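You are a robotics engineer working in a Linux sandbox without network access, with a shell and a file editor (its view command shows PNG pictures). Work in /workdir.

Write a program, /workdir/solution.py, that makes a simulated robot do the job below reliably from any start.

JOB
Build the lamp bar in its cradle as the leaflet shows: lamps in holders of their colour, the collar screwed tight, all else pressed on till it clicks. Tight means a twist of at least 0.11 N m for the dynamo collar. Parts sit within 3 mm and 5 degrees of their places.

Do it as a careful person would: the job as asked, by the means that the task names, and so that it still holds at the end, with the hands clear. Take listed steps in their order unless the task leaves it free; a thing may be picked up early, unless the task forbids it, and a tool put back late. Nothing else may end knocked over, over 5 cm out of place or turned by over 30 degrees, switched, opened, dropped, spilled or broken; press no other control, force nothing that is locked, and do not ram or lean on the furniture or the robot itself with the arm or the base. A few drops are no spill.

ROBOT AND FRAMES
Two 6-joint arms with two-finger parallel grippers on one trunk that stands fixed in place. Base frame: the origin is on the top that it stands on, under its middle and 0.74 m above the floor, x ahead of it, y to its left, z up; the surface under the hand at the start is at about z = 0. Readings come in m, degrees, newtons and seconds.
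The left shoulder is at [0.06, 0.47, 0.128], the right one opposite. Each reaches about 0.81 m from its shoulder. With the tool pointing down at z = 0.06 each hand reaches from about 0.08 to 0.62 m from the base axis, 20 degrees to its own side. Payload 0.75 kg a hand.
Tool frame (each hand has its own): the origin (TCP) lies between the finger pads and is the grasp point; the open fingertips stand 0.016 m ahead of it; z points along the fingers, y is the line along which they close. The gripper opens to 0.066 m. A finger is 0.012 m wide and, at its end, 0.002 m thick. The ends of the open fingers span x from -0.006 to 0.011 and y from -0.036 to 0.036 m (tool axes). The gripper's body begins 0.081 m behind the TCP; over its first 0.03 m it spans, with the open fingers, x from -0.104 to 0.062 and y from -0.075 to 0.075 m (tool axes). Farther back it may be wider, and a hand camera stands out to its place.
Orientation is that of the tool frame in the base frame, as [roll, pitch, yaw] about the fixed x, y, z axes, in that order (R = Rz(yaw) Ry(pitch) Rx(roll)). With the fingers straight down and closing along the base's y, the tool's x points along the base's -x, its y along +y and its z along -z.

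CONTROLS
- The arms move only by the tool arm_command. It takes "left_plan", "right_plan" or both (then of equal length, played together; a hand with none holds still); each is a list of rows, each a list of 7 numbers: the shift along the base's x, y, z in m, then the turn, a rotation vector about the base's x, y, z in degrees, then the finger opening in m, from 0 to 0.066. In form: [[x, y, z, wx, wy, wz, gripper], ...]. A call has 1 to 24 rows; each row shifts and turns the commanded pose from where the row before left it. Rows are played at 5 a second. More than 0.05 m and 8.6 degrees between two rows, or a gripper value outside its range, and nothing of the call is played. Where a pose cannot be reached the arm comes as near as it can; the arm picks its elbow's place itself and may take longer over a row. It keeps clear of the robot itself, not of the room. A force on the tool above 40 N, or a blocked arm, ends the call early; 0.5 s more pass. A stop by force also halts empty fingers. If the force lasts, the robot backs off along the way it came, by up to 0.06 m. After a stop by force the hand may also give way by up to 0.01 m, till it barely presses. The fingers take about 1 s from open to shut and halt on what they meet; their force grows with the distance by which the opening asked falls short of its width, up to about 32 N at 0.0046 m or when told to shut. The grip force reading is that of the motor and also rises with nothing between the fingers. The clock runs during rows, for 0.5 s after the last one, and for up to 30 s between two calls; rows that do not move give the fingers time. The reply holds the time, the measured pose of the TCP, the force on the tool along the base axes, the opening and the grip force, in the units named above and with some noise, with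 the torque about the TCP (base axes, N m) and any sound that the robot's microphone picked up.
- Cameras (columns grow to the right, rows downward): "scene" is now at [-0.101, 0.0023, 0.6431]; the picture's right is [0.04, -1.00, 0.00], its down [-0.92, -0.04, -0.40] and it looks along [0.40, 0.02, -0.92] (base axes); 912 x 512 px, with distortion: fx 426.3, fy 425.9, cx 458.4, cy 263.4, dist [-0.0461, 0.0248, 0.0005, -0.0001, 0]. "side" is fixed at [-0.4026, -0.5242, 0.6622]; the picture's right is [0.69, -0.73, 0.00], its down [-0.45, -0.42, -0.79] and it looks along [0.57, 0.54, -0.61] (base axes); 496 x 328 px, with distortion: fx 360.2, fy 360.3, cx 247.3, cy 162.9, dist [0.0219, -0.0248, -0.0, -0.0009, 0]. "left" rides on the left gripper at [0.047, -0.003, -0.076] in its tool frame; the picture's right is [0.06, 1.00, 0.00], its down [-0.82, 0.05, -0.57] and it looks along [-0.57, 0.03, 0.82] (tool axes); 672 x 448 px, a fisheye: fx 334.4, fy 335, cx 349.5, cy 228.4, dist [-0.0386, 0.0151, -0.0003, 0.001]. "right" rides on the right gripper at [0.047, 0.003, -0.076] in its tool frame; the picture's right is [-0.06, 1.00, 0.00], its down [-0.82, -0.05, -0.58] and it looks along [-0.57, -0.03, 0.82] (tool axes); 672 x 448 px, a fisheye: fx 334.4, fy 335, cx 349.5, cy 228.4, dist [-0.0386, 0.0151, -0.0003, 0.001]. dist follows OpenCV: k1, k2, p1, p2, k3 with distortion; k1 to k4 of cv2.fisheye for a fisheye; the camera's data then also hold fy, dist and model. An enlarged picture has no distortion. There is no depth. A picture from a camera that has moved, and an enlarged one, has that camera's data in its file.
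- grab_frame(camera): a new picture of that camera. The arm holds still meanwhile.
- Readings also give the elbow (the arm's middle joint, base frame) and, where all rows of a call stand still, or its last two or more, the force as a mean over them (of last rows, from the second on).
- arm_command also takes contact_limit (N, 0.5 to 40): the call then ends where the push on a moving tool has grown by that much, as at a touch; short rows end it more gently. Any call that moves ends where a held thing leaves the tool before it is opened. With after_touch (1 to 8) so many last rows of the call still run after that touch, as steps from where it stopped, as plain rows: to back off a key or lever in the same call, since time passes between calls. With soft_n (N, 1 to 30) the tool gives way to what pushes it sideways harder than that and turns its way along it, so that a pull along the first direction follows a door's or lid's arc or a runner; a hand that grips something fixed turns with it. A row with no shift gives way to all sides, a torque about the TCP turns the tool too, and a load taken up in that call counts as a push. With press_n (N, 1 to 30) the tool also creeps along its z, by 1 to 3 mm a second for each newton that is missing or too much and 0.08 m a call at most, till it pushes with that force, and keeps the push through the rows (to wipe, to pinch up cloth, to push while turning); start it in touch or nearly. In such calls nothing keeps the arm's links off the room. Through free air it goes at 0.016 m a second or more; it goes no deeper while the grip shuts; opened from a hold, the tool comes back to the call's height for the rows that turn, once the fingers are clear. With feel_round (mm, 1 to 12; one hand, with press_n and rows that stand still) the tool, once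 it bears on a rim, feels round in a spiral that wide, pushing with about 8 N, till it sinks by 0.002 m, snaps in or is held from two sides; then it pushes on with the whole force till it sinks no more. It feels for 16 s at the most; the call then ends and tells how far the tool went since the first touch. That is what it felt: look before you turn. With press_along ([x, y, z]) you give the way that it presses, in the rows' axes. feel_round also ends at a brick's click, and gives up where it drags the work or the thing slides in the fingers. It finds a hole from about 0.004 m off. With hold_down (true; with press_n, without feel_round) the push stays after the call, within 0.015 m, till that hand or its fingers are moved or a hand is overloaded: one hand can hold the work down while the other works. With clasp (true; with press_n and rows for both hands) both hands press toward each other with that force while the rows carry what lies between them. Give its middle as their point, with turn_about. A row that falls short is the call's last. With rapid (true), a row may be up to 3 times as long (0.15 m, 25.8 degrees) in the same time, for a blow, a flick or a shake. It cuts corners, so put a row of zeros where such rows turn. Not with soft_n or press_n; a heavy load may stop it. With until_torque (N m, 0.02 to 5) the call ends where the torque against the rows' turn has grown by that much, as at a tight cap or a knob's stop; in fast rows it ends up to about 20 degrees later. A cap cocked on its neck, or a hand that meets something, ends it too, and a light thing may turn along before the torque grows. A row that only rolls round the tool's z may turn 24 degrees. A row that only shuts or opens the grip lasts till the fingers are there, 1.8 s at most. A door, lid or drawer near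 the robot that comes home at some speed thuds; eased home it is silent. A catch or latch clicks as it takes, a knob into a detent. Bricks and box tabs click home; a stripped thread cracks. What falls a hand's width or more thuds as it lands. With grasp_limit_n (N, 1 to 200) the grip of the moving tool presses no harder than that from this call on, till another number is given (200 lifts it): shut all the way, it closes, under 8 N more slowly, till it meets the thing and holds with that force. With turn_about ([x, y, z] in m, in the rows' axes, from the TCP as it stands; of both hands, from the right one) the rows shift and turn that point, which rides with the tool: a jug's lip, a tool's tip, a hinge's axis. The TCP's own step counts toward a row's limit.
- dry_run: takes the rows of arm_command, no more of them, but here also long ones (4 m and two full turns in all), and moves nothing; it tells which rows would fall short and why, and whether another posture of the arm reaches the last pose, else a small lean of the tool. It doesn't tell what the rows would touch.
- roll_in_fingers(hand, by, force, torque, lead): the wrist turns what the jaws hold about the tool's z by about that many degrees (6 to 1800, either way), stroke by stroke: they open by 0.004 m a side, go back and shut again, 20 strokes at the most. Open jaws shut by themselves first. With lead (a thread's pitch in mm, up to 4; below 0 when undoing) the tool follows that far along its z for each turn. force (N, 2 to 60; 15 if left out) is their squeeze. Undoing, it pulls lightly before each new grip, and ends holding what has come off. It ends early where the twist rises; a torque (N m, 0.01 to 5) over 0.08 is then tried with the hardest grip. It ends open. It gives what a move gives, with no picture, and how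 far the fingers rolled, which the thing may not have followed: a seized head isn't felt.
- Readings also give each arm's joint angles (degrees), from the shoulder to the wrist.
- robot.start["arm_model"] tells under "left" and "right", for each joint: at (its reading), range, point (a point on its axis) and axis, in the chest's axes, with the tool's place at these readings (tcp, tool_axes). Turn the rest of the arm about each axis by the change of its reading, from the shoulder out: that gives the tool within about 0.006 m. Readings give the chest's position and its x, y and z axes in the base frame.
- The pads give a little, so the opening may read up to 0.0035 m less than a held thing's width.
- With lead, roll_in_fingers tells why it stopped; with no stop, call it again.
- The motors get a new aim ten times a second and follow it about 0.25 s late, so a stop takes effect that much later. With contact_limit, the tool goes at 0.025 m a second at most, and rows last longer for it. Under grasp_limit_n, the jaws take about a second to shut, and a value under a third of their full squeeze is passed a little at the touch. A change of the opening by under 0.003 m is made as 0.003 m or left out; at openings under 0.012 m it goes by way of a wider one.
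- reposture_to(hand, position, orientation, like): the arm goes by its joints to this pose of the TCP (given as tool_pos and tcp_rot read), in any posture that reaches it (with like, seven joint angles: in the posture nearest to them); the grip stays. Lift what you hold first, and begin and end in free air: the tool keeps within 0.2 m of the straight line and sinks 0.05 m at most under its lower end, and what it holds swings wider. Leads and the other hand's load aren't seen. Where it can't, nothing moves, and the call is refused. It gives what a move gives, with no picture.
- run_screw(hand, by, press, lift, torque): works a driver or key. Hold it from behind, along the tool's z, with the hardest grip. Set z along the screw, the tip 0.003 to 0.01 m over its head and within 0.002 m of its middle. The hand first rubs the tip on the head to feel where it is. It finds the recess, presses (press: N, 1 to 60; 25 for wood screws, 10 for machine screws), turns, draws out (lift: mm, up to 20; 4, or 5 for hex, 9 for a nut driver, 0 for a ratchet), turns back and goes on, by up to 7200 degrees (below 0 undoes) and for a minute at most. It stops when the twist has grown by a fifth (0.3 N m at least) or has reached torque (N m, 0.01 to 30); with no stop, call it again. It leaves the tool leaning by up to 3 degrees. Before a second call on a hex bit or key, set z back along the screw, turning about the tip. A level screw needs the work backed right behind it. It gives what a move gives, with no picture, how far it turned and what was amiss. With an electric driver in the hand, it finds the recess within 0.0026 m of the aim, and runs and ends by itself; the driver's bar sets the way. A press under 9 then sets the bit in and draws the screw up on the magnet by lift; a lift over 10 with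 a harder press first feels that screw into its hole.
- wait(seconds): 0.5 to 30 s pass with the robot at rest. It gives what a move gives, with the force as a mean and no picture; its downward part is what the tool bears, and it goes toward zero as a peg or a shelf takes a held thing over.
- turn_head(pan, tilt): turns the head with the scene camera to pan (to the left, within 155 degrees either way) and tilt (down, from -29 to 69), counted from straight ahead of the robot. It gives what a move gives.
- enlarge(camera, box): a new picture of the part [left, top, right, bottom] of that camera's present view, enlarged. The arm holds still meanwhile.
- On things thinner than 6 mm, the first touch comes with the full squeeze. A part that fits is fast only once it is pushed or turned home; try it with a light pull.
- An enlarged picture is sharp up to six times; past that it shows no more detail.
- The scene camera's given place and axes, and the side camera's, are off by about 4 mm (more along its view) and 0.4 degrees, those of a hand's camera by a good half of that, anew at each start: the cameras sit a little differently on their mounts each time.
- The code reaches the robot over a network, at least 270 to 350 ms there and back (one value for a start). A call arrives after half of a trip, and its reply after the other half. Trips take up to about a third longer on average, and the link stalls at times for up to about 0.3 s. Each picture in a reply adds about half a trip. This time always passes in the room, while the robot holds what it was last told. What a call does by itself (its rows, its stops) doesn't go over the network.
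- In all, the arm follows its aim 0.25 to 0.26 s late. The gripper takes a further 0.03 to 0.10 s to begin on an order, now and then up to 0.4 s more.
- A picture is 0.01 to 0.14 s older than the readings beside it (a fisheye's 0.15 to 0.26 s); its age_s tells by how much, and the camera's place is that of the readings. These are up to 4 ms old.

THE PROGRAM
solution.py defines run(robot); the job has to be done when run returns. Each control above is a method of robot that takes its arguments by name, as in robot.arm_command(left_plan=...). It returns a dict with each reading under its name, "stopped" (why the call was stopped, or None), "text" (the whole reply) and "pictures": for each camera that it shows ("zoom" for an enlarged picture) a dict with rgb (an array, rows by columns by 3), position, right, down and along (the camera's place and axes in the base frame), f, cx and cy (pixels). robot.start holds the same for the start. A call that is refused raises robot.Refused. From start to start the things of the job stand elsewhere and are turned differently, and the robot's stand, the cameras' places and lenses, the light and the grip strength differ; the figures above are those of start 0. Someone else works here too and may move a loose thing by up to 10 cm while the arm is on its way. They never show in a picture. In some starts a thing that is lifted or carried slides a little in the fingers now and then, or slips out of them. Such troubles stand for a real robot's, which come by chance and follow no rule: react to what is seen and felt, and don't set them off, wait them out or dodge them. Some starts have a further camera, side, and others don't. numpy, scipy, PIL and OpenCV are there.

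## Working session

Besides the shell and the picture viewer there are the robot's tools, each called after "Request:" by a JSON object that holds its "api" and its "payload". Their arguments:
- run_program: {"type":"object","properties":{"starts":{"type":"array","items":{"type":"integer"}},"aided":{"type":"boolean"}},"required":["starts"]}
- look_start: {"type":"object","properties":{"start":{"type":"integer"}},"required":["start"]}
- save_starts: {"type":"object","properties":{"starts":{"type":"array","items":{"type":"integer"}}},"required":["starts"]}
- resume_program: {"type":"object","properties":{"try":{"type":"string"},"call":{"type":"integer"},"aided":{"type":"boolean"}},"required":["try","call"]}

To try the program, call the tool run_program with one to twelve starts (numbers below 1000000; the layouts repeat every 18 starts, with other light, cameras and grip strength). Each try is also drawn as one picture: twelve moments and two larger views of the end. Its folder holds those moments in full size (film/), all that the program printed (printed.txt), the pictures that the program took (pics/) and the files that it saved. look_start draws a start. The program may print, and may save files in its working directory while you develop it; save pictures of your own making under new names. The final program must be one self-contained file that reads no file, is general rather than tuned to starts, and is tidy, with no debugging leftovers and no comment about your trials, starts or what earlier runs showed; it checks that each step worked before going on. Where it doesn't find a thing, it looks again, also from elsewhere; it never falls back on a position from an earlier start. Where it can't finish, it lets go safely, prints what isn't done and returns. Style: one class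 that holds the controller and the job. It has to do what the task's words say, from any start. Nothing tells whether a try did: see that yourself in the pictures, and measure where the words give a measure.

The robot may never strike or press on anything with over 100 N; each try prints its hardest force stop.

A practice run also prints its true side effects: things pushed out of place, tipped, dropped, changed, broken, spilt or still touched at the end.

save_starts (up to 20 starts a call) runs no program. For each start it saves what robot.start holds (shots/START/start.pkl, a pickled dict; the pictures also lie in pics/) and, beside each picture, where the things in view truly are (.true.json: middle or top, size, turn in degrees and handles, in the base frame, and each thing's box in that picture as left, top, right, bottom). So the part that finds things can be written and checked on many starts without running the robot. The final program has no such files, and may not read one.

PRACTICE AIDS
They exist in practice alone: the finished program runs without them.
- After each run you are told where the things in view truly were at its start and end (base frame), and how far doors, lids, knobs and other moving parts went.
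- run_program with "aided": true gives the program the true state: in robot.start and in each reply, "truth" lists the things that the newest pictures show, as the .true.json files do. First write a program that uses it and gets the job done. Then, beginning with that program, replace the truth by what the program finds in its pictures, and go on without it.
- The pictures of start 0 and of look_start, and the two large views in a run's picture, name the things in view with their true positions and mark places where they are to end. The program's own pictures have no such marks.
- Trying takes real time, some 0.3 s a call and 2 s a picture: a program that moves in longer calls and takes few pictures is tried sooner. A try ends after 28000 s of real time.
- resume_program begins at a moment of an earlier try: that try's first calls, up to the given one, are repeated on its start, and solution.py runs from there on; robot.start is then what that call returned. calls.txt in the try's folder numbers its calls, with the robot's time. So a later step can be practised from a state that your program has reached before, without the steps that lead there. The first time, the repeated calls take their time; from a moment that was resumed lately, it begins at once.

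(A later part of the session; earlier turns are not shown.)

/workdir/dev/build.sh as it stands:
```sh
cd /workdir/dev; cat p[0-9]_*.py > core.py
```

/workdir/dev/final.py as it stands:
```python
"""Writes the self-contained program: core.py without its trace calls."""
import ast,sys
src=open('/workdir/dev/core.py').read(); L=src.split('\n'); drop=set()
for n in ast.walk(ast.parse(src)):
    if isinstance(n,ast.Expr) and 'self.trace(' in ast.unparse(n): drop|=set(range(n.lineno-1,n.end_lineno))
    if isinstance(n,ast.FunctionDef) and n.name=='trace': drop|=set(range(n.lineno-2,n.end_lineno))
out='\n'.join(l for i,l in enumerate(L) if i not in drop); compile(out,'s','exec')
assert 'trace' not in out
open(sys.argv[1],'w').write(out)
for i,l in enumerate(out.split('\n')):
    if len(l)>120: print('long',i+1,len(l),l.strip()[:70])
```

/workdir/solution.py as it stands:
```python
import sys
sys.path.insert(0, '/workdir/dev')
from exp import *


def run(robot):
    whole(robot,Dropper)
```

```bash
cd /workdir/dev; cat p6_plan.py; cat p4_control.py
```

```text
    # ------------------------------------------------------------ planning

    @staticmethod
    def pinch_width(kind, grasp):
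        if abs(grasp[2, 1]) > 0.7:
            return np.ptp(PARTS[kind].hull[:, 2])
        return (13.5 if kind == "blinker" and abs(grasp[0, 1]) > 0.7 else PINCH[kind][2]) * MM

    @staticmethod
    def approaches(kind, pose, to_fit):
        """How a hand may be turned to a part, in the part's frame, as (cost, heading, lean, roll)."""
        up = pose[2, :3]
        if abs(up[2]) < 0.7:
            headings = bearing(up) + np.array([0, -15, 15] + [-30, 30] * (not to_fit)) * DEG
            leans = [40, 45, 52, 60, 75, 90, 105, 120, 135]
        else:
            headings, leans = np.arange(12) * 30 * DEG, [0, 25, 45] if up[2] > 0 else [180, 155, 135]
        sides = np.unique(np.round(headings / (90 * DEG)) % 4) * 90 * DEG if kind == "blinker" else headings
        ways = [(0, heading, lean * DEG, 0) for heading, lean in product(sides, leans)
                if not to_fit or lean <= (0 if kind == "collar" else 60)]
        if abs(up[2]) < 0.7 and not to_fit and kind != "dynamo":
            ways += [(1.5, heading, 90 * DEG, 90 * DEG) for heading in headings]
        return ways

    @staticmethod
    def blade_cost(tools):
        """What it costs that the fingertips, open or shut, come near the propeller's blades or brush them."""
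        tips = carry(tools, np.array(list(product(np.linspace(-4, 9, 6), (-18, -14, -10, 10, 14, 18), [16]))) * MM)
        room, raised = (np.min([blade.gap(tips + lift * EZ) for blade in BLADES], (0, 2)) for lift in (0, 1.5 * MM))
        return np.where(raised > 0, 2 * (1 - ramp(room, 0, 2 * MM)), np.inf)

    def grasps(self, kind, pose, things, to_fit):
        """Ways to pinch a part where it rests, across or end to end, as (cost, the tool's pose in its frame)."""
        low, high, _ = np.array(PINCH[kind]) * MM
        ends, axis = PARTS[kind].hull[:, 2], np.outer(np.arange(low + MM / 2, high, MM), EZ)
        found = []
        for own, heading, lean, endwise in self.approaches(kind, pose, to_fit):
            heights = [(ends.min() + ends.max()) / 2] if endwise else np.arange(low + MM, high + 6 * MM, MM)
            heights, depths = np.meshgrid(heights, np.arange(0, 0.021, MM))
            grasps = (frame(np.outer(heights, EZ)) @ leaning((0, 0, 0), heading, lean, endwise)
                      @ frame(np.outer(depths - FINGERTIP, EZ)))
            width = self.pinch_width(kind, grasps[0])
            for roll in 0, np.pi:
                tools = grasps @ turned(EZ, roll) @ frame(-PAD_MIDDLE * EX)
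                x, _, z = np.moveaxis(carry(inverse(tools), axis) - PAD_MIDDLE * EX, -1, 0)
                pad = ramp(np.minimum(FINGERTIP - z, 5 * MM + 0.32 * (FINGERTIP - z) - abs(x)), 0, 2.5 * MM).sum(1)
                tips = carry(tools, np.array(list(product((-4, 9), (-1, 1), [1]))) * [MM, width / 2, FINGERTIP])
                room = self.gaps(carry(pose, tips), things).min(1)
                foot = tips[..., 2].min(1) - low if to_fit else np.ones(len(tips))
                cost = (4 / (pad + 0.1) + 0.3 * (1 - ramp(room, 0, 2.5 * MM)) + 20 * abs(depths.ravel() - 0.007)
                        + 0.4 * (1 - ramp(foot, 0, 4 * MM)))
                if kind == "propeller":
                    cost += self.blade_cost(tools)
                cost[(room < MM) | (foot < 1.5 * MM) | (pad < 2)] = np.inf
                if np.isfinite(cost).any():
                    found.append((own + cost.min() + 2 * abs((pose @ tools[0])[2, 1]), tools[cost.argmin()]))
        return found

    def reach(self, hand, tools, openings, things, margin=0.3 * MM, press=False):
        """For tool poses that are come at from above: the cost (inf if not possible) and posture of each."""
        postures = self.postures(hand, tools)
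        hover = self.postures(hand, above(tools, HOVER))
        room = np.minimum(joint_room(postures), joint_room(hover))
        postures = np.nan_to_num(postures)
        cost = (2 * (1 - ramp(room, 2 * DEG, 15 * DEG)) + 0.6 * (1 - ramp(abs(postures[..., 4]), 5 * DEG, 25 * DEG))
                + 0.15 * norm(postures[..., [3, 5]]) + 1.5 * (1 - ramp(postures[..., 2], 25 * DEG, 70 * DEG)))
        span = norm(tools[:, None, :2, 3] - SHOULDER[hand][:2])
        cost += 6 * ramp(postures[..., 0], 85 * DEG, 105 * DEG) * ramp(span, 0.3, 0.45)  # behind the trunk
        if press:
            give = joint_loads(hand, postures, np.zeros(3), -EZ) / STIFFNESS
            body = carry(tool_pose(hand, np.stack([postures, postures + 30 * give])), hand_points(0.02)[::9])
            cost += 60 * norm(give) + 2.5 * (1 - ramp(TRUNK.gap(body).min((0, -1)), 0, 0.02))
            cost += 4 * ramp(span, 0.54, 0.62)
        cost[(room < 3 * DEG) | (abs(np.nan_to_num(hover) - postures).max(-1) > 40 * DEG)] = np.inf
        postures, cost = postures[np.arange(len(cost)), cost.argmin(1)], cost.min(1)
        fine = np.isfinite(cost)
        if fine.any():
            spare = np.min([self.clearance(hand, postures[fine], opening, things) for opening in openings], 0)
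            raised = self.clearance(hand, self.postures_near(hand, above(tools[fine], 4 * MM), postures[fine]),
                                    max(openings), things)
            cost[fine] += np.where(spare > margin, 2 * (1 - ramp(raised, 0, 4.5 * MM)), np.inf)
        return cost, postures

    def postures_near(self, hand, tools, like):
        options = self.postures(hand, tools)
        return options[np.arange(len(like)), np.nan_to_num(norm(options - like[:, None]), nan=99).argmin(1)]

    def picks(self, kind, pose, things, to_fit):
        """Ways to pick a part up, the best first."""
        found, by_width = [], {}
        for own, grasp in self.grasps(kind, pose, things, to_fit):
            by_width.setdefault(self.pinch_width(kind, grasp), []).append((own, grasp))
        for hand, (width, grasps) in product(SIDE, by_width.items()):
            for extra, penalty in (0.016, 0), (0.009, 0.4), (0.005, 1.2):
                if not grasps:
                    break
                tools = pose @ np.array([grasp for _, grasp in grasps])
                costs, postures = self.reach(hand, tools, (width, width + extra), things)
                found += [SimpleNamespace(cost=cost + own + penalty + self.restlessness * self.chance.random(),
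                                          hand=hand, grasp=grasp, posture=posture, opening=width + extra, rest=None)
                          for cost, posture, (own, grasp) in zip(costs, postures, grasps) if np.isfinite(cost)]
                grasps = [grasp for grasp, cost in zip(grasps, costs) if cost > 1]
        return sorted(found, key=lambda pick: pick.cost)

    def fits(self, kind, hand, grasp, seat, things, margin=1.3 * MM):
        """Ways to bring a part so held to its seat, best in the head's view: costs, its poses there, postures."""
        turns = np.array(FITTING_TURNS.get(kind, range(0, 360, 15))) * DEG
        poses, width = seat @ turned(EZ, turns), self.pinch_width(kind, grasp)
        costs, postures = self.reach(hand, poses @ grasp, (width + 0.009,), things, margin, press=True)
        spots, eye = carry(seat, PARTS[kind].spots[0][::8, :3]), self.wide["scene"].pose[:3, 3]
        rays = spots[:, None] + unit(eye - spots)[:, None] * np.geomspace(0.003, 0.25, 24)[:, None]
        for k in np.flatnonzero(np.isfinite(costs)):
            hidden = inside_hand(carry(inverse(poses[k] @ grasp), rays), width).any(1).mean()
            costs[k] += 1.5 * ramp(hidden, 0.4, 0.85) * (kind != "collar")
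        return costs, poses, postures

    def plan_direct(self, kind, pose, seat, things):
        """The best pick from which a part can go straight to its seat, or None."""
        best = None
        for pick in self.picks(kind, pose, things, to_fit=True):
            if best and pick.cost > best.cost - 0.2:
                break
            pick.cost += self.fits(kind, pick.hand, pick.grasp, seat, things)[0].min()
            pick.cost += TOP_VIEW_COST[kind] * (pick.grasp[2, 0] > 0.1)
            if np.isfinite(pick.cost) and (best is None or pick.cost < best.cost):
                best = pick
        return best

    def free_spots(self, hand, things):
        """A few places on the table, with room around them, where a hand works well."""
        grid = floor_grid(0.02).reshape(-1, 3)
        inside = carry(inverse(self.furniture["bar"]), grid)
        grid = grid[(abs(inside[:, 1]) < 0.36) & (inside[:, 0] > -0.2) & (inside[:, 0] < 0.17)]
        grid = grid[norm(grid - self.furniture["bar"][:3, 3]) > PARTS["propeller"].radius + 0.03]
        room = np.min([thing.gap(carry(inverse(pose), grid + 5 * MM * EZ)) for thing, pose in things], 0)
        cost = (abs(norm(grid[:, :2] - SHOULDER[hand][:2]) - 0.38) + 0.5 * norm(grid - self.furniture["bar"][:3, 3])
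                - 4 * np.minimum(room, 0.065))
        spots = []
        for spot in grid[room > 0.03][np.argsort(cost[room > 0.03])]:
            if len(spots) < 4 and all(norm(spot - other) > 0.07 for other in spots):
                spots.append(spot)
        return spots

    @staticmethod
    def rests(kind, grasp, spot, tilt, hand):
        """Poses in which a part so held may be put down at a spot; a lying one has its top toward a shoulder."""
        thing = PARTS[kind]
        rolled = turned(EY, tilt) @ turned(EZ, np.arange(0, 360, 90 if kind == "blinker" else 5) * DEG)
        heights = (rolled @ grasp)[:, 2]
        upright = rolled[np.argmin(3 * abs(heights[:, 1]) + heights[:, 2]) if tilt else 0] @ frame(-thing.middle)
        headings = bearing(SHOULDER[hand] - spot) + np.array([0, -30, 30] if tilt else range(0, 360, 45)) * DEG
        return shifted(turned(EZ, headings) @ upright, spot - carry(upright, thing.hull)[:, 2].min() * EZ)

    def put_downs(self, kind, pick, spots, tilt, things):
        """The pick, once for each pose in which it can put its part down at one of the spots."""
        rests = [(rest, (k, hand, turn)) for k, spot in enumerate(spots) for hand in SIDE
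                 if 0.25 < norm(spot - SHOULDER[hand]) < 0.6
                 for turn, rest in enumerate(self.rests(kind, pick.grasp, spot, tilt, hand))]
        if not rests:
            return []
        tools = shifted(np.array([rest for rest, _ in rests]), 2 * MM * EZ) @ pick.grasp
        costs, postures = self.reach(pick.hand, tools, (self.pinch_width(kind, pick.grasp) + 0.01,), things)
        return [SimpleNamespace(**{**vars(pick), "cost": pick.cost + cost, "rest": rest, "rest_posture": posture,
                                   "where": where if tilt else where[0]})
                for (rest, where), cost, posture in zip(rests, costs, postures)
                if np.isfinite(cost) and self.gaps(carry(rest, PARTS[kind].cloud) + 2 * MM * EZ, things).min() > 0]

    def yet_to_come(self, kind):
        """The parts, as (shape, pose), that are not fitted now but may be by the time that one of a kind is."""
        last = max(k for k, step in enumerate(STEPS) if any(other == kind for other, _, _ in step))
        return [(PARTS[other], self.seat(y, z)) for step in STEPS[:last + (KIT[kind] > 1)] for other, y, z in step]

    def plan_move(self, kind, pose, seat, things, limit=np.inf):
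        """The best pick, with a pose to put the part down in from which it is easy to fit; or None."""
        picks = self.picks(kind, pose, things, to_fit=False)
        spots = [spot for hand in SIDE for spot in self.free_spots(hand, things)]
        for tilt in [0, 90 * DEG] if kind in STANDING else [90 * DEG]:
            options = [option for hand in SIDE for pick in [pick for pick in picks if pick.hand == hand][:8]
                       for option in self.put_downs(kind, pick, spots, tilt, things)]
            options.sort(key=lambda option: option.cost)
            best, tried = None, set()
            for option in options:
                if option.where not in tried and option.cost + 1 < (best.cost if best else limit):
                    tried.add(option.where)
                    onward = self.plan_direct(kind, option.rest, seat, things)
                    option.cost += 0.5 + (onward.cost if onward else 20 + norm(option.rest[:3, 3] - seat[:3, 3]))
                    if option.cost < (best.cost if best else limit):
                        best = option
            if best:
                return best
        return None

    def choose(self, kind, seat):
        """The part to handle next for a seat, and how: straight to the seat, or to a better place first.

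        Where nothing can be taken clear of everything, the fingers may nudge what is next to it.
        """
        parts = sorted(self.loose_parts(kind), key=lambda part: part.failures + norm(part.pose[:3, 3] - seat[:3, 3]))
        parts = [part for part in parts if part.stands_in(seat)] or parts
        for nudging in 0, 2 * MM, 4 * MM, 8 * MM:
            best, chosen = np.inf, None
            for direct, part in product([True, False], parts):
                if best < part.failures + (1.3 if direct else 2.6):
                    continue
                things = [(shrunk(thing, nudging), pose) for thing, pose in self.surroundings(without=part)]
                pick = (self.plan_direct(kind, part.pose, seat, things) if direct
                        else self.plan_move(kind, part.pose, seat, things, best - part.failures))
                if pick and pick.cost + part.failures < best:
                    best, chosen = pick.cost + part.failures, (part, pick)
            if chosen:
                return chosen
        raise Trouble(f"no way to take a {kind}")

    def seat(self, y, z):
        return self.furniture["bar"] @ frame((0, y * MM, z * MM))

# ---------------------------------------------------------------- the controller and the job

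# Where a hand looks from to calibrate its arm: a place beside the bar (for the left hand), then in degrees
# the heading that it leans toward (counted from its shoulder's), how far it leans, and its roll.
CALIBRATION_POSES = [(0.0, 0.14, 0.15, 0, 10, 0), (0.0, -0.06, 0.11, 0, 40, 0), (0.02, 0.08, 0.11, 70, 40, 20),
                     (0.06, 0.04, 0.12, 30, 20, 150), (0.07, 0.14, 0.11, -70, 40, -10),
                     (0.06, 0.18, 0.20, -20, 35, -150), (0.08, 0.15, 0.12, 140, 20, -70)]
# Where the left hand looks from in search of a part; the right one does so from across.
LOOKOUTS = [(0.2, 0.1), (0.3, 0.33), (0.08, 0.2), (0.4, 0.1), (0.45, 0.4), (-0.03, 0.17)]
HOVER = 0.035
# The collar: the torque asked (N m), its thread's pitch (mm) and its thread's length (degrees).
COLLAR_TORQUE, COLLAR_PITCH, COLLAR_THREAD = 0.19, 2, 1080


class Trouble(Exception):
    """A step did not work out."""


@dataclass(eq=False)
class Part:
    """A part as last seen: how well it was recognised, how well its colours show, and how often it gave trouble."""
    kind: str
    pose: np.ndarray
    merit: float = 1.5
    shows: float = 0.6
    failures: int = 0

    def stands_in(self, seat):
        return norm(self.pose[:2, 3] - seat[:2, 3]) < 5 * MM


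class LampBarBuilder:
    PARKED, TUCKED = np.array([[5, -15, 95, 0, 90, 0], [5, -20, 125, 0, 75, 0]]) * DEG
    # Expected errors of an arm: its joints' zeros, its foot's pose and its camera's pose on the hand.
    ARM_SPREAD = np.array([2 * DEG] * 6 + [6 * MM, 6 * MM, 3 * MM] + [0.5 * DEG] * 3
                          + [2.2 * MM, 2.2 * MM, 3.5 * MM] + [0.25 * DEG] * 3)

    def __init__(self, robot):
        self.robot, self.reply = robot, robot.start
        self.wide = {name: make_view(robot.start["pictures"][name]) for name in ("scene", *SIDE)}
        self.mount = {hand: inverse(self.read_pose(hand)) @ self.wide[hand].read for hand in SIDE}
        self.aim = {hand: self.joints(hand) - joint_give(self.joints(hand))[0] for hand in SIDE}
        self.opening, self.strain = dict.fromkeys(SIDE, FULLY_OPEN), dict.fromkeys(SIDE, 0)
        self.errors = {hand: np.zeros(18) for hand in SIDE}
        self.fixes = {hand: [] for hand in SIDE}
        self.scene_error, self.table_hue = np.eye(4), {}
        self.furniture, self.leaflet = {}, None
        self.loose, self.fitted, self.held = [], [], None
        # For each place along the bar: the clicks heard there that no fitted part accounts for.
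        self.clicks, self.station = Counter(), 0
        self.chance, self.restlessness = np.random.default_rng(0), 0

    # ------------------------------------------------------------ moving

    def call(self, control, **arguments):
        try:
            reply = getattr(self.robot, control)(**arguments)
        except self.robot.Refused as refusal:
            raise Trouble(f"{control} was refused: {refusal}") from refusal
        heard = reply["text"].partition("heard:")[2].split("\n")[0]
        self.clicks[self.station] += heard.count("snap") - heard.count("pop")
        if "left_tool_pos" in reply:
            self.reply = reply
        return reply

    def joints(self, hand):
        return np.delete(self.reply[hand + "_joint angles"], 2) * DEG

    def read_pose(self, hand):
        turn = Rotation.from_euler("xyz", self.reply[hand + "_tcp_rot"], degrees=True)
        return frame(self.reply[hand + "_tool_pos"], turn.as_rotvec())

    @staticmethod
    def foot(hand, errors):
        return frame(SHOULDER[hand]) @ nudge(errors[6:12]) @ frame(-SHOULDER[hand])

    def true_pose(self, hand, joints, errors=None):
        """Where the tool truly is at these joint readings."""
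        errors = self.errors[hand] if errors is None else errors
        return self.foot(hand, errors) @ tool_pose(hand, joints + errors[:6])

    def postures(self, hand, tool):
        """The joint readings (... x 2 x 6) at which the tool truly has these poses."""
        return solve_arm(hand, inverse(self.foot(hand, self.errors[hand])) @ tool) - self.errors[hand][:6]

    def posture(self, hand, tool, like=None):
        """Of the postures for a tool pose, the one nearest to the given or the present one."""
        like = self.joints(hand) if like is None else like
        options = self.postures(hand, tool)
        if np.isnan(options).any():
            raise Trouble("a pose is out of reach")
        options = like + (options - like + np.pi) % (2 * np.pi) - np.pi
        return options[np.argmin(norm(options - like))]

    def tool(self, hand):
        """Where the tool truly is now."""
        joints = self.joints(hand)
        return self.true_pose(hand, joints) @ inverse(tool_pose(hand, joints)) @ self.read_pose(hand)

    def fell_short(self):
        return "out of reach" in self.reply["text"]

    def felt_strain(self, hand):
        """How far the motors' aim lies beyond the arm's place, going by the load on the tool."""
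        joints, load = self.joints(hand), np.append(self.reply[hand + "_force"], self.reply[hand + "_wrist_torque"])
        levers = difference(tool_pose(hand, joints), tool_pose(hand, joints + 1e-4 * np.eye(6))) / 1e-4
        return -levers @ load / STIFFNESS

    def play(self, hand, rows):
        rows = np.reshape(rows, (-1, 6))
        plan = np.column_stack([rows[:, :3], rows[:, 3:] / DEG, np.full(len(rows), self.opening[hand])]).tolist()
        for first in range(0, len(plan), 24):
            if self.call("arm_command", **{hand + "_plan": plan[first:first + 24]})["stopped"] or self.fell_short():
                break
        return self.reply["stopped"]

    def drive(self, hand, aims, pace=1.0):
        """Takes the motors' aim through joint angles; rows cannot lead through a straight wrist, so that is skipped."""
        aims = [self.aim[hand], *aims]
        fine = np.vstack([np.linspace(a, b, 40, endpoint=False) for a, b in zip(aims, aims[1:])] + aims[-1:])
        self.aim[hand] = aims[-1]
        bent = np.union1d(np.flatnonzero(abs(fine[:, 4]) > 7 * DEG), [0, len(fine) - 1])
        start = 0
        for before, after in zip(bent, bent[1:]):
            if fine[before, 4] * fine[after, 4] < 0:
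                if self.glide(hand, fine[start:before + 1], pace):
                    return self.reply["stopped"]
                start = after if self.reposture(hand, fine[after]) else before
                if self.reply["stopped"]:
                    return self.reply["stopped"]
        return self.glide(hand, fine[start:], pace)

    def reposture(self, hand, joints):
        """Has the arm go to a posture by its joints; tells whether it agreed to."""
        pose, like = tool_pose(hand, joints), np.insert(joints / DEG, 2, 0).tolist()
        angles = Rotation.from_matrix(pose[:3, :3]).as_euler("xyz", degrees=True).tolist()
        with suppress(Trouble):
            self.call("reposture_to", hand=hand, position=pose[:3, 3].tolist(), orientation=angles, like=like)
            return True
        return False

    def glide(self, hand, path, pace):
        """Plays a dense path of joint angles in rows that use the given share of what a row may do."""
        path = np.vstack([path[0], path])
        poses = tool_pose(hand, path)
        steps = difference(poses[:-1], poses[1:])
        effort = np.max([norm(steps[:, :3]) / 0.042, norm(steps[:, 3:]) / (7.8 * DEG),
                         abs(np.diff(path, axis=0)).max(1) / (10 * DEG)], 0) + 1e-9
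        effort = np.append(0, np.cumsum(effort))
        marks = np.linspace(0, effort[-1], int(effort[-1] / pace) + 2)
        poses = tool_pose(hand, np.stack([np.interp(marks, effort, column) for column in path.T], -1))
        return self.play(hand, np.vstack([difference(poses[:-1], poses[1:]), np.zeros((int(2 * pace), 6))]))

    def follow(self, hand, postures, pace=1.0, strain=0):
        """Moves through postures, leading each joint by its sag, its friction and at the end a strain.

        Without strain the arm is taken to be free, so its place at the end tells anew where the aim lies.
        """
        before = self.joints(hand)
        sag, stick = joint_give(before)
        lead, aims = np.clip(self.aim[hand] - self.strain[hand] - (before - sag), -stick, stick), []
        for joints, share in zip(postures, np.arange(1, len(postures) + 1) / len(postures)):
            sag, stick = joint_give(joints)
            lead = np.clip(lead + 6 * (joints - before), -stick, stick)
            aims.append(joints - sag + lead + share * strain + (1 - share) * self.strain[hand])
            before = joints
        stopped, self.strain[hand] = self.drive(hand, aims, pace), strain
        if stopped or not np.any(strain):
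            off = self.joints(hand) - postures[-1]
            self.aim[hand] = self.aim[hand] - strain + off - 0.4 * np.clip(off, -0.25 * DEG, 0.25 * DEG)
            self.strain[hand] = 0
        elif self.fell_short():
            self.strain[hand] = self.felt_strain(hand)
            self.aim[hand] = self.joints(hand) - joint_give(self.joints(hand))[0] + self.strain[hand]
        return stopped

    def line(self, hand, goal, pace=0.6, strain=0):
        """Moves the tool straight to a pose."""
        start, joints = self.tool(hand), self.joints(hand)
        step, postures = difference(start, goal), [self.posture(hand, start)]
        count = int(max(norm(step[:3]) / 0.015, norm(step[3:]) / (8 * DEG))) + 1
        for share in np.arange(1, count + 1) / count:
            postures.append(self.posture(hand, moved(start, share * step), postures[-1]))
        return self.follow(hand, np.array(postures[1:]) + joints - postures[0], pace, strain)

    def miss(self, hand, goal, point=np.zeros(3)):
        """From where a point of the tool is to where it should be."""
        return (carry(goal, point[None]) - carry(self.tool(hand), point[None]))[0]

    def grip(self, hand, opening):
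        self.opening[hand] = float(np.clip(opening, 0, FULLY_OPEN))
        self.play(hand, np.zeros(6))
        return self.reply[hand + "_gripper_width"]

    # ------------------------------------------------------------ keeping clear

    def surroundings(self, without=None):
        """Everything that stands about, as (shape, pose)."""
        return (self.fixtures() + [(LEAFLET, self.leaflet)]
                + [(PARTS[part.kind], part.pose) for part in self.loose + self.fitted if part is not without]
                + self.robot_body())

    def gaps(self, points, things):
        """How far points are from the table, what borders it and the things, up to a few centimetres."""
        inside = carry(inverse(self.furniture["bar"]), points)
        aside = np.where(points[..., 2] < NEIGHBOUR_HEIGHT, abs(inside[..., 1]), inside[..., 1])
        gaps = np.min([points[..., 2], TABLE[0, 0] - inside[..., 0], TABLE[0, 1] + 0.01 - aside], 0)
        for thing, pose in things:
            corners = carry(pose, thing.hull)
            low, high = corners.min(0) - 0.03, corners.max(0) + 0.03
            near = (points[..., 2] < high[2]) & (points[..., 0] > low[0]) & (points[..., 0] < high[0])
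            near &= (points[..., 1] > low[1]) & (points[..., 1] < high[1])
            if near.any():
                gaps[near] = np.minimum(gaps[near], thing.gap((points[near] - pose[:3, 3]) @ pose[:3, :3]))
        return gaps

    def clearance(self, hand, postures, opening, things, load=None):
        """For each posture, the least room that the arm has to spare; its bulkier parts need more."""
        points = hand_points(round(opening, 3))
        needs = 9 * MM * ramp(-points[:, 2], 0, 0.08)
        if load is not None:
            points, needs = np.vstack([points, load]), np.append(needs, np.zeros(len(load)))
        joints = postures + self.errors[hand][:6]
        elbow, wrist, tool = arm_links(hand, joints)
        forearm = elbow[:, None] + (wrist - elbow)[:, None] * np.linspace(0, 1, 8)[:, None]
        arm = np.concatenate([carry(tool, points), forearm, upper_arm_corners(hand, joints)], 1)
        gaps = self.gaps(carry(self.foot(hand, self.errors[hand]), arm), things)
        return (gaps - np.append(needs, np.full(10, 0.028))).min(1)

    def route(self, hand, start, goal, opening, load=None):
        """Postures that lead from one to another with room to spare, or else barely clear; or None."""
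        def raised(joints, rise):
            tool, postures = self.true_pose(hand, joints), [joints]
            for height in np.arange(0.02, rise + MM, 0.02):
                postures.append(self.posture(hand, shifted(tool, height * EZ), postures[-1]))
            return postures

        things, tightest, best = self.surroundings(), -3 * MM, None
        ends = self.clearance(hand, np.array([start, goal]), opening, things, load)
        detours = [([], [0.5]), ([1, 2], [0.5]), (range(6), [0.5]), ([1, 2], [0, 1]), (range(1, 6), [0, 1])]
        for home, (homeward, shares), rise in product([self.PARKED, self.TUCKED], detours, [0, 0.04, 0.08, 0.14, 0.2]):
            try:
                up, down = raised(start, rise), raised(goal, rise)[::-1]
            except Trouble:
                continue
            between = up[-1] + np.outer(shares, down[0] - up[-1])
            corners = up + list(np.where(np.isin(range(6), homeward), home, between)) + down
            path = np.vstack([np.linspace(a, b, int(abs(b - a).max() / (3 * DEG)) + 1, endpoint=False)
                              for a, b in zip(corners, corners[1:])] + [goal])
            if joint_room(path).min() < min(0, joint_room(start)):
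                continue
            away = norm(self.true_pose(hand, path)[:, None, :3, 3] - self.true_pose(hand, path[[0, -1]])[:, :3, 3])
            wanted = np.minimum(0.02, (ends - 2 * MM + 0.2 * away).min(1))
            room = self.clearance(hand, path, opening, things, load)
            if (room > wanted).all():
                return corners[1:]
            spare = (room - np.minimum(wanted, wanted / 4)).min()
            if spare > tightest:
                tightest, best = spare, corners[1:]
        return best

    def travel(self, hand, goal):
        """Takes an arm to a posture by a clear way."""
        held = self.held
        load = carry(held.in_hand, PARTS[held.kind].cloud) if held and held.hand == hand else None
        width = max(self.opening[hand], self.reply[hand + "_gripper_width"])
        for _ in range(4):
            path = self.route(hand, self.joints(hand), goal, width, load)
            if path is None:
                raise Trouble("no clear way for the arm")
            if self.follow(hand, path):
                raise Trouble(self.reply["stopped"])
            off = difference(self.true_pose(hand, goal), self.tool(hand))
            if norm(off[:3]) < 0.015 and norm(off[3:]) < 4 * DEG and abs(self.joints(hand) - goal).max() < 25 * DEG:
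                return
        raise Trouble("the arm does not get there")

    def park(self, hand):
        if abs(self.joints(hand) - self.PARKED).max() > 4 * DEG:
            self.travel(hand, self.PARKED)
```

```bash
cd /workdir/dev; sh build.sh; python final.py ../solution.py; cp -r /workdir/dev /workdir/dev_bak_046; cat t34.py; cat tl.py; ls /workdir/runs/ | tail -12; grep -n "Not done\|is built" /workdir/runs/046*/printed.txt
```

```text
import sys,glob
from exp import *
def load(r,n):
    b,v,(k,pose,*_)=unstash(glob.glob(f'/workdir/runs/{r}/v/{int(n):03d}_*.pkl')[0]); b.fitted=[]; b.chance=np.random.default_rng(0); return b,v,k,pose
if __name__=='__main__':
  for r,n in [('046_start102',x) for x in (102,103,106,109,125,126)]:
    b,v,k,pose=load(r,n); th=PARTS[k]; res=[]
    for tilt in (110,120,130,140,150,160,170,180):
        RESTS['lens']=[(tilt,0,0)]
        best=(0,None)
        for hd in range(0,360,45):
            rest=turned(EZ,hd*DEG)@turned(EY,tilt*DEG)@frame(-th.middle); h=-carry(rest,th.hull)[:,2].min(); m=middle_of(th,pose); eye=v.pose[:3,3]
            p=shifted(rest,m+(eye-m)*(h-m[2])/(eye[2]-m[2]))
            p,me=locate([v],th,p,doubts(np.diag([6*MM,6*MM,.7*MM]),[20*DEG*EZ]),400)
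            if me>best[0]: best=(me,p)
        res.append(round(best[0],2))
    print(r,n,v.camera,res,flush=True)
"""tl.py RUN:n,n,.. ... -> /tmp/w/tl.png : the stashed views (raw crop and overlay) side by side."""
import sys,glob
from exp import *
out=[]
for a in sys.argv[1:]:
    r,ns=a.split(':')
    for n in ns.split(','):
        f=glob.glob(f'/workdir/runs/{r}/v/{int(n):03d}_*.pkl')[0]; b,v,(k,pose,*_)=unstash(f); th=PARTS[k]
        u=pixels(v,middle_of(th,pose)); rr=int(v.grain*1000*(th.radius*1.15+0.012))
        im=cv2.getRectSubPix(v.rgb,(2*rr,2*rr),tuple(map(float,np.clip(u,0,v.rgb.shape[1::-1])))); im=cv2.resize(im,(300,300),interpolation=cv2.INTER_AREA)
        P,_,_=outline(th,(inverse(pose)@v.pose)[:3,3])
        for p in ((pixels(v,carry(pose,P))-u+rr)*150/rr)[::2]: cv2.circle(im,tuple(int(x*16) for x in np.clip(p,-9,999)),10,(255,0,255),-1,cv2.LINE_AA,4)
        cv2.putText(im,f'{r[-3:]}:{n} {v.camera}',(2,14),0,0.5,(255,255,0)); out.append(im)
n=min(5,len(out)); o=np.zeros((300*((len(out)+n-1)//n),300*n,3),np.uint8)
for k,i in enumerate(out): o[k//n*300:k//n*300+300,k%n*300:k%n*300+300]=i
cv2.imwrite('/tmp/w/tl.png',o[...,::-1])
044_start42
044_start43
045_start100
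045_start101
046_start102
046_start103
046_start104
046_start105
046_start106
046_start107
046_start108
046_start109
/workdir/runs/046_start102/printed.txt:10:The lamp bar is built.
/workdir/runs/046_start103/printed.txt:4:The lamp bar is built.
/workdir/runs/046_start104/printed.txt:10:The lamp bar is built.
/workdir/runs/046_start105/printed.txt:17:Not done: the board has come out of its place in the cradle. Still to fit: cap.
/workdir/runs/046_start106/printed.txt:18:The lamp bar is built.
/workdir/runs/046_start107/printed.txt:7:The lamp bar is built.
/workdir/runs/046_start108/printed.txt:5:Not done: the board has come out of its place in the cradle. Still to fit: propeller, cap.
/workdir/runs/046_start109/printed.txt:5:Not done: the board has come out of its place in the cradle. Still to fit: propeller, cap.
```

```bash
cd /workdir/runs; for s in 102 103 104 105 106 107 108 109; do echo == $s; cat 046_start$s/printed.txt | cut -c1-150; done; cat /workdir/dev/exp.py; ls 046_start105 | head -20
```

```text
== 102
nd): the force on the tool passed its limit at 45 N (the readings are from after the stop); the commanded pose is now the measured one
propeller: the propeller is not where it was
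propeller: the propeller is not where it was
propeller: the propeller is not where it was
propeller: stopped in row 3 (left hand): the arm was blocked (hand on something outside); the commanded pose is now the measured one
propeller: stopped in row 3 (left hand): the arm was blocked (hand on something outside); the commanded pose is now the measured one
propeller: the propeller is not where it was
propeller: the propeller is not where it was
GAVE UP propeller the propeller could not be fitted
The lamp bar is built.
tries 21 picks 81
== 103
dynamo: the dynamo is not between the fingers as it should be
cap: the cap is not between the fingers as it should be
cap: the cap does not go into its seat
The lamp bar is built.
tries 26 picks 41
== 104
propeller: the propeller slipped out of the fingers
propeller: the propeller is not where it was
propeller: the propeller is not where it was
propeller: the propeller slipped out of the fingers
propeller: stopped in row 3 (left hand): the force on the tool passed its limit at 40 N (the readings are from after the stop); the commanded pose is 
propeller: the propeller is not where it was
propeller: stopped in row 3 (left hand): the force on the tool passed its limit at 42 N (the readings are from after the stop); the commanded pose is 
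propeller: the propeller is not where it was
GAVE UP propeller the propeller could not be fitted
The lamp bar is built.
tries 17 picks 54
== 105
t where it was
lens: something is in the way of the lens
lens: something is in the way of the lens
lens: the lens is not where it was
lens: the lens is not where it was
lens: the lens is not where it was
lens: the lens is not where it was
lens: the lens is not where it was
lens: the lens is not where it was
lens: the lens is not where it was
lens: the lens is not where it was
lens: the lens is not where it was
lens: the lens is not where it was
GAVE UP lens the lens could not be fitted
GAVE UP propeller the board has come out of its place in the cradle
GAVE UP cap the board has come out of its place in the cradle
Not done: the board has come out of its place in the cradle. Still to fit: cap.
tries 19 picks 48
== 106
 is held
lens: the lens does not go into its seat
lens: the lens cannot be fitted as it is held
lens: the lens cannot be fitted as it is held
lens: the lens cannot be fitted as it is held
lens: the lens cannot be fitted as it is held
lens: the lens cannot be fitted as it is held
GAVE UP lens the lens could not be fitted
lens: the lens is not between the fingers as it should be
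lens: the lens is not where it was
lens: the lens does not go into its seat
lens: the lens is not where it was
lens: the lens is not where it was
lens: the lens is not where it was
lens: the lens is not where it was
lens: the lens does not go into its seat
lens: the lens does not go into its seat
The lamp bar is built.
tries 74 picks 99
== 107
collar: the collar is not between the fingers as it should be
red lamp: the red lamp does not go into its seat
red lamp: the red lamp does not go into its seat
yellow lamp: the yellow lamp slipped out of the fingers
GAVE UP yellow lamp no yellow lamp is to be found
GAVE UP green lamp no green lamp is to be found
The lamp bar is built.
tries 33 picks 44
== 108
collar: it holds fast, but no click was heard
GAVE UP collar the collar does not get tight
GAVE UP lens no lens is to be found
GAVE UP propeller the board has come out of its place in the cradle
Not done: the board has come out of its place in the cradle. Still to fit: propeller, cap.
tries 14 picks 33
== 109
GAVE UP red lamp no red lamp is to be found
propeller: the propeller slipped out of the fingers
propeller: the propeller slipped out of the fingers
GAVE UP propeller the board has come out of its place in the cradle
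Not done: the board has come out of its place in the cradle. Still to fit: propeller, cap.
tries 17 picks 30
import sys,time,pickle,os
from core import *
np.set_printoptions(precision=2, suppress=True, linewidth=170)
KEYS='errors fixes scene_error table_hue furniture leaflet loose fitted held aim opening mount'.split()
def tilt_of(pose): return np.arctan2(norm(pose[:2, 2]), pose[2, 2])
def dump(b,f):
    pickle.dump({k:getattr(b,k) for k in KEYS},open(f,'wb'))
def restore(b,f):
    for k,v in pickle.load(open(f,'rb')).items(): setattr(b,k,v)
def begin(robot,f=None):
    b=LampBarBuilder(robot)
    for h in SIDE: b.follow(h,[b.PARKED])
    b.call('turn_head',pan=0,tilt=63)
    if f:
        aim=b.aim; restore(b,f); b.aim=aim; b.look('scene')
    return b
def say(b,h,tag=''):
    r=b.reply; T=b.tool(h)
    print(tag,'t',r['clock'],'p',T[:3,3]*1000,'F',r[h+'_force'],'w',r[h+'_gripper_width'],r['stopped'],flush=True)
def extra(r): return ' | '.join(l for l in r['text'].split('\n') if not l.startswith(('left_','right_','chest','head','clock')))
class Counted:
    """Counts the calls, so that a checkpoint knows its call number."""
    def __init__(s,robot,n=0): s.r=robot; s.n=n; s.start=robot.start; s.Refused=robot.Refused; s.log=open('log.pkl','wb'); s.note=lambda:None
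    def __getattr__(s,k):
        f=getattr(s.r,k)
        def g(**a):
            s.n+=1; r=f(**a)
            pickle.dump((s.n,k,a,{x:y for x,y in r.items() if x not in('pictures','text')},extra(r),s.note()),s.log); s.log.flush()
            return r
        return g
def slim(v):
    if hasattr(v,'maps'): v.maps=None
def checkpoint(b,name,**more):
    d={k:v for k,v in b.__dict__.items() if k not in('robot','prepare')}
    d['wide']={k:SimpleNamespace(**{a:x for a,x in vars(v).items() if a not in('maps','soft','smooth')}) for k,v in d['wide'].items()}
    pickle.dump((b.robot.n,d,more),open(name+'.ck','wb')); print('CHECKPOINT',name,b.robot.n,flush=True)
def watch(b): b.robot.note=lambda:({h:b.aim[h].copy() for h in SIDE},{h:np.array(b.strain[h]) for h in SIDE},b.held and b.held.kind)
def resume(robot,f):
    n,d,more=pickle.load(open('/workdir/runs/'+f+'.ck','rb'))
    b=LampBarBuilder.__new__(LampBarBuilder); b.__dict__.update(d); b.robot=Counted(robot,n); b.__dict__.setdefault('clicks',Counter()); b.__dict__.setdefault('station',0); b.__dict__.setdefault('strain',dict.fromkeys(SIDE,0)); watch(b)
    for p in b.loose: p.__dict__.setdefault('failures',0)
    return b,SimpleNamespace(**more)
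def near(b,kind,xy): return min((p for p in b.loose if p.kind==kind),key=lambda p:norm(p.pose[:2,3]*1000-xy))
def draw(v,thing,pose,im=None,col=(255,0,255),r=12):
    im=v.rgb.copy() if im is None else im
    P,_,_=outline(thing,(inverse(pose)@v.pose)[:3,3])
    for u in pixels(v,carry(pose,P)): cv2.circle(im,tuple(int(a*16) for a in np.clip(u,-9,2000)),r,col,-1,cv2.LINE_AA,4)
    return im
SHOTS=[]
def shot(im,f='m.png',n=3,w=520):
    SHOTS.append(cv2.resize(im,(w,w*2//3),interpolation=cv2.INTER_AREA)); H,W=SHOTS[0].shape[:2]
    o=np.zeros((H*((len(SHOTS)+n-1)//n),W*n,3),np.uint8)
    for k,i in enumerate(SHOTS): o[k//n*H:k//n*H+H,k%n*W:k%n*W+W]=i
    cv2.imwrite(f,o[...,::-1])
def six(a,b):
    d=difference(a,b); return np.append(d[:3]*1000,d[3:]/DEG)
def keep(v,name,**more):
    pickle.dump((SimpleNamespace(**{k:x for k,x in v.__dict__.items() if k not in('maps','smooth')}),more),open(name+'.view','wb'))
def stash(self,tag,v,*a):
    d={k:x for k,x in v.__dict__.items() if k not in('maps','smooth','soft','rgb','free')}; os.makedirs('v',exist_ok=True)
    pickle.dump((d,cv2.imencode('.png',v.rgb)[1],cv2.imencode('.png',np.uint8(v.free))[1],self.table_hue[v.camera],dict(self.furniture,n=self.robot.n),[x for x in a if not hasattr(x,'solids')]),open(f'v/{len(TILES):03d}_{tag}.pkl','wb'))
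def unstash(f):
    d,rgb,free,hue,fur,a=pickle.load(open(f,'rb')); v=SimpleNamespace(**d); v.rgb=cv2.imdecode(rgb,-1); v.free=np.float32(cv2.imdecode(free,-1))
    v.smooth=cv2.GaussianBlur(v.rgb.astype(np.float32),(0,0),0.8); v.maps=colour_maps(v,hue,v.grain); v.soft=cv2.GaussianBlur(v.smooth,(0,0),0.3*v.grain)
    if v.grain>5: v.smooth=cv2.GaussianBlur(v.smooth,(0,0),0.6*v.blur)
    b=LampBarBuilder.__new__(LampBarBuilder); b.n=fur.pop('n',0); b.furniture=fur; return b,v,a
def trace(self,tag,*a):
    if a and hasattr(a[0],'rgb'): stash(self,tag,*a)
    if tag=='seat':
        v,th,pose,seat=a[:4]; im=draw(v,th,pose,r=8); u=pixels(v,seat[:3,3]); im=cv2.getRectSubPix(im,(260,260),tuple(map(float,np.clip(u,130,np.array(v.rgb.shape[1::-1])-130))))
        tile(im,f'{len(TILES)} {tag}'); print(f'  #{len(TILES)-1}',tag,*[np.round(x,2) for x in a[4:]],flush=True)
    elif a and hasattr(a[0],'rgb'):
        v,k,pose,prior=a[:4]; th=PARTS[k]; im=draw(v,th,pose,r=int(10+v.grain)); u=pixels(v,(pose@[*th.middle,1])[:3])
        r=int(v.grain*1000*min(1.5*norm(th.hull-th.middle).max(),0.06))+5; im=cv2.getRectSubPix(im,(2*r,2*r),tuple(map(float,np.clip(u,0,v.rgb.shape[1::-1]))))
        tile(im,f'{len(TILES)} {tag}')
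        if tag!='hold2': print(f'  #{len(TILES)-1}',tag,v.camera,k,six(prior@frame(th.middle),pose@frame(th.middle)).round(1),*[np.round(x,2) for x in a[4:]],flush=True)
    else: print(' ',round(self.reply['clock']),tag,*[np.round(x,3 if np.ndim(x)==0 else 1) if isinstance(x,(float,np.ndarray,list)) and tag!='missing' else x for x in a],flush=True)
TILES=[]
def tile(im,txt='',n=6,w=260):
    im=cv2.resize(im,(w,w),interpolation=cv2.INTER_AREA); cv2.putText(im,txt,(2,14),0,0.5,(255,255,0)); TILES.append(im)
    k0=(len(TILES)-1)//36*36; T=TILES[k0:]; o=np.zeros((w*((len(T)+n-1)//n),w*n,3),np.uint8)
    for k,i in enumerate(T): o[k//n*w:k//n*w+w,k%n*w:k%n*w+w]=i
    cv2.imwrite(f't{k0//36}.png',o[...,::-1])
LampBarBuilder.trace=trace
def push(b,place,Fs):
    for F in Fs:
        z=(b.tool(b.held.hand)@b.held.in_hand)[2,3]-place[2,3]
        if b.bear(shifted(place,max(z-3*MM,0)*EZ),F): return True
def peek(b,cam,p,w=0.1):
    v=b.look(cam,p,w); H,W=v.rgb.shape[:2]; tile(v.rgb[:,(W-H)//2:(W+H)//2],cam); return v

class Dev(LampBarBuilder):
    def install(self,kind,seat):
        if getattr(self,'skip',0): self.skip-=1; return
        checkpoint(self,'s%02d'%len(self.fitted)); print('  cpu %.0f'%time.process_time()); return super().install(kind,seat)
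    def start_over(self,kind,seat,trouble):
        import traceback
        if not isinstance(trouble,Trouble): print(''.join(traceback.format_exception(trouble))[-700:])
        return super().start_over(kind,seat,trouble)
def whole(robot,cls=None):
    cls=cls or Dev
    import io,contextlib
    f=open('trace.txt','w',buffering=1)
    try:
        with contextlib.redirect_stdout(f):
            if robot.start['clock']>0:
                src,_,code=open('/workdir/dev/from.txt').read().strip().partition('\n'); b,m=resume(robot,src); b.__class__=cls; b.prepare=lambda:None; exec(code,globals(),dict(b=b,robot=robot))
                b.skip=len(b.fitted); b.build()
            else:
                b=cls(Counted(robot)); watch(b); b.build()
    finally:
        f.close(); L=open('trace.txt').read().split('\n')
        print('\n'.join(l for l in L if l and not l.startswith((' ','CHECK')) and 'TEST DROP' not in l)[-700:]); print('tries',sum(' try ' in l for l in L),'picks',sum(' == ' in l for l in L))

class Dropper(Dev):
    """Drops parts on purpose near the end of their way, to practise the recovery."""
    def install(self,kind,seat):
        if getattr(self,'skip',0): self.skip-=1; return
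        if not hasattr(self,'luck'): self.luck=np.random.default_rng(int(os.getcwd().split('start')[-1]))
        self.drops=int(self.luck.random()<{'lens':0.4,'propeller':1,'cap':1,'collar':0.7,'blinker':0.7,'dynamo':0.5}.get(kind,0.3))+(kind=='propeller')
        try: super().install(kind,seat)
        except Trouble as t:
            print('GAVE UP',kind,t); self.recover(); self.look('scene',seat[:3,3],0.3)
            if self.held or not self.board_is_level(): raise
            self.fitted.append(Part(kind,seat))
    def bring(self,seat):
        if self.drops:
            self.drops-=1; held=self.held; h=held.hand; r=self.luck
            c,pl,q=self.fits(held.kind,h,inverse(held.in_hand),seat,self.surroundings(),-MM); i=np.argmin(c)
            if np.isfinite(c[i]):
                hover=above(pl[i]@inverse(held.in_hand),(STAGES[held.kind][0]+11)*MM); load=carry(held.in_hand,PARTS[held.kind].cloud)
                for _ in range(50):
                    off=np.array([r.normal(0,.022),r.normal(0,.04),r.uniform(0,.03)])
                    try: j=self.posture(h,shifted(hover,off),q[i])
                    except Trouble: continue
                    if joint_room(j)>0.03 and self.clearance(h,j[None],0.05,self.surroundings(),load)[0]>0.01:
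                        self.travel(h,j); p=self.held_pose()[:3,3]; self.grip(h,held.width+0.012); self.held=None; self.rise(h,0.04)
                        raise Trouble('TEST DROP at %s'%np.round(p*1000))
        return super().bring(seat)
    def survey(self,*a,**k):
        super().survey(*a,**k)
        if self.restlessness: self.trace('missing',[x for x in KIT if self.is_missing(x)])
calls.txt
film
film.png
log.pkl
pics
printed.txt
s00.ck
s01.ck
s02.ck
s03.ck
s04.ck
s05.ck
s06.ck
s07.ck
s08.ck
s09.ck
s10.ck
s11.ck
s12.ck
s13.ck
```

```bash
cd /workdir/runs; grep -n "TEST DROP\|missing\|GAVE UP" 046_start107/trace.txt | cut -c1-140 | tail -32; echo; grep -n "TEST DROP\|GAVE UP" 046_start109/trace.txt | cut -c1-140; grep -n "TEST DROP\|GAVE UP" 046_start108/trace.txt | cut -c1-140; cat /workdir/dev/ed.py; cat /workdir/dev/t6.py
```

```text
450:yellow lamp: TEST DROP at [ 185. -110.   56.]
457:  1350 missing ['green lamp']
495:  1478 missing ['green lamp', 'yellow lamp']
497:  1478 missing ['green lamp', 'yellow lamp']
501:  1494 missing ['green lamp', 'yellow lamp']
507:  1505 missing ['green lamp', 'yellow lamp']
511:  1522 missing ['green lamp', 'yellow lamp']
516:  1531 missing ['green lamp', 'yellow lamp']
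520:  1541 missing ['green lamp', 'yellow lamp']
528:  1551 missing ['green lamp', 'yellow lamp']
539:  1570 missing ['green lamp', 'yellow lamp']
545:  1591 missing ['green lamp', 'yellow lamp']
549:  1610 missing ['green lamp', 'yellow lamp']
553:  1621 missing ['green lamp', 'yellow lamp']
559:  1633 missing ['green lamp', 'yellow lamp']
562:  1649 missing ['green lamp', 'yellow lamp']
563:GAVE UP yellow lamp no yellow lamp is to be found
621:GAVE UP green lamp no green lamp is to be found
640:red lamp: TEST DROP at [ 186. -185.   74.]
646:  1902 missing []
712:lens: TEST DROP at [169. 214.  68.]
717:  2081 missing []
753:lens: TEST DROP at [160. -71.  71.]
759:  2223 missing []
895:lens: TEST DROP at [182. -90.  69.]
901:  2544 missing []
949:propeller: TEST DROP at [114.  16. 112.]
953:  2676 missing []
962:propeller: TEST DROP at [150. -20. 124.]
966:  2723 missing []
1001:cap: TEST DROP at [190.  45. 114.]
1005:  2811 missing []

168:red lamp: TEST DROP at [261. 199.  71.]
294:GAVE UP red lamp no red lamp is to be found
326:lens: TEST DROP at [268. 136.  92.]
368:lens: TEST DROP at [285. 216.  80.]
399:lens: TEST DROP at [280. -46.  89.]
470:lens: TEST DROP at [ 257. -105.   83.]
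535:propeller: TEST DROP at [278.  38. 120.]
548:propeller: TEST DROP at [261.  38. 111.]
656:GAVE UP propeller the board has come out of its place in the cradle
89:collar: TEST DROP at [212.  -9. 115.]
242:GAVE UP collar the collar does not get tight
251:blinker: TEST DROP at [226. -26.  57.]
330:green lamp: TEST DROP at [225. 226.  61.]
426:green lamp: TEST DROP at [133.  -5.  88.]
599:lens: TEST DROP at [ 179. -110.   73.]
707:GAVE UP lens no lens is to be found
718:propeller: TEST DROP at [186. -10. 134.]
720:GAVE UP propeller the board has come out of its place in the cradle
def sub(f,a,b,n=1):
    s=open(f).read(); assert s.count(a)>=1,(f,a); open(f,'w').write(s.replace(a,b) if n==0 else s.replace(a,b,n))
def cut(f,a,b,new):
    s=open(f).read(); i=s.index(a); j=s.index(b,i); open(f,'w').write(s[:i]+new+s[j:])
from fake import *
import sys,os
ims=[]
NM={'lens':'lamp lens','collar':'dynamo collar','blinker':'blinker block'}
CZ={'lens':17,'collar':21.5,'blinker':8.3,'dynamo':26.5,'propeller':8}
for n in map(int,sys.argv[1:]):
    t=time.time(); F=Fake(n); b=LampBarBuilder(F); b.map_workplace(); b.survey(); T=truth(n); v=b.wide['scene']
    cnt={k:sum(p.kind==k for p in b.loose) for k in KIT}
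    E=[]
    for p in b.loose:
        c=(p.pose@[0,0,CZ.get(p.kind,5)*MM,1])[:3]; o=[x for x in T if x['name']==NM.get(p.kind,p.kind)]
        if o:
            x=min(o,key=lambda x:norm(c-x['centre'])); E.append((p.kind,(c-x['centre'])*1000,np.degrees(np.arccos(p.pose[2,2])),x['tilt'],p.merit))
    m=np.median([e[1] for e in E],0)*[1,1,0]
    print(n,'count',{k:c for k,c in cnt.items() if c!=KIT[k]},'pics',F.n,'t',round(time.time()-t),'shift',m.round(1),'minmerit',round(min(p.merit for p in b.loose),2),flush=True)
    for k,d,a,a0,me in E:
        if (norm(d-m)>2.5 and k!='propeller') or norm(d-m)>20 or abs(a-a0)>7: print('    ',k,(d-m).round(1),round(a),a0,round(me,2))
    pickle.dump((b.furniture,b.leaflet,b.loose),open(f'lay{n}.pkl','wb'))
```

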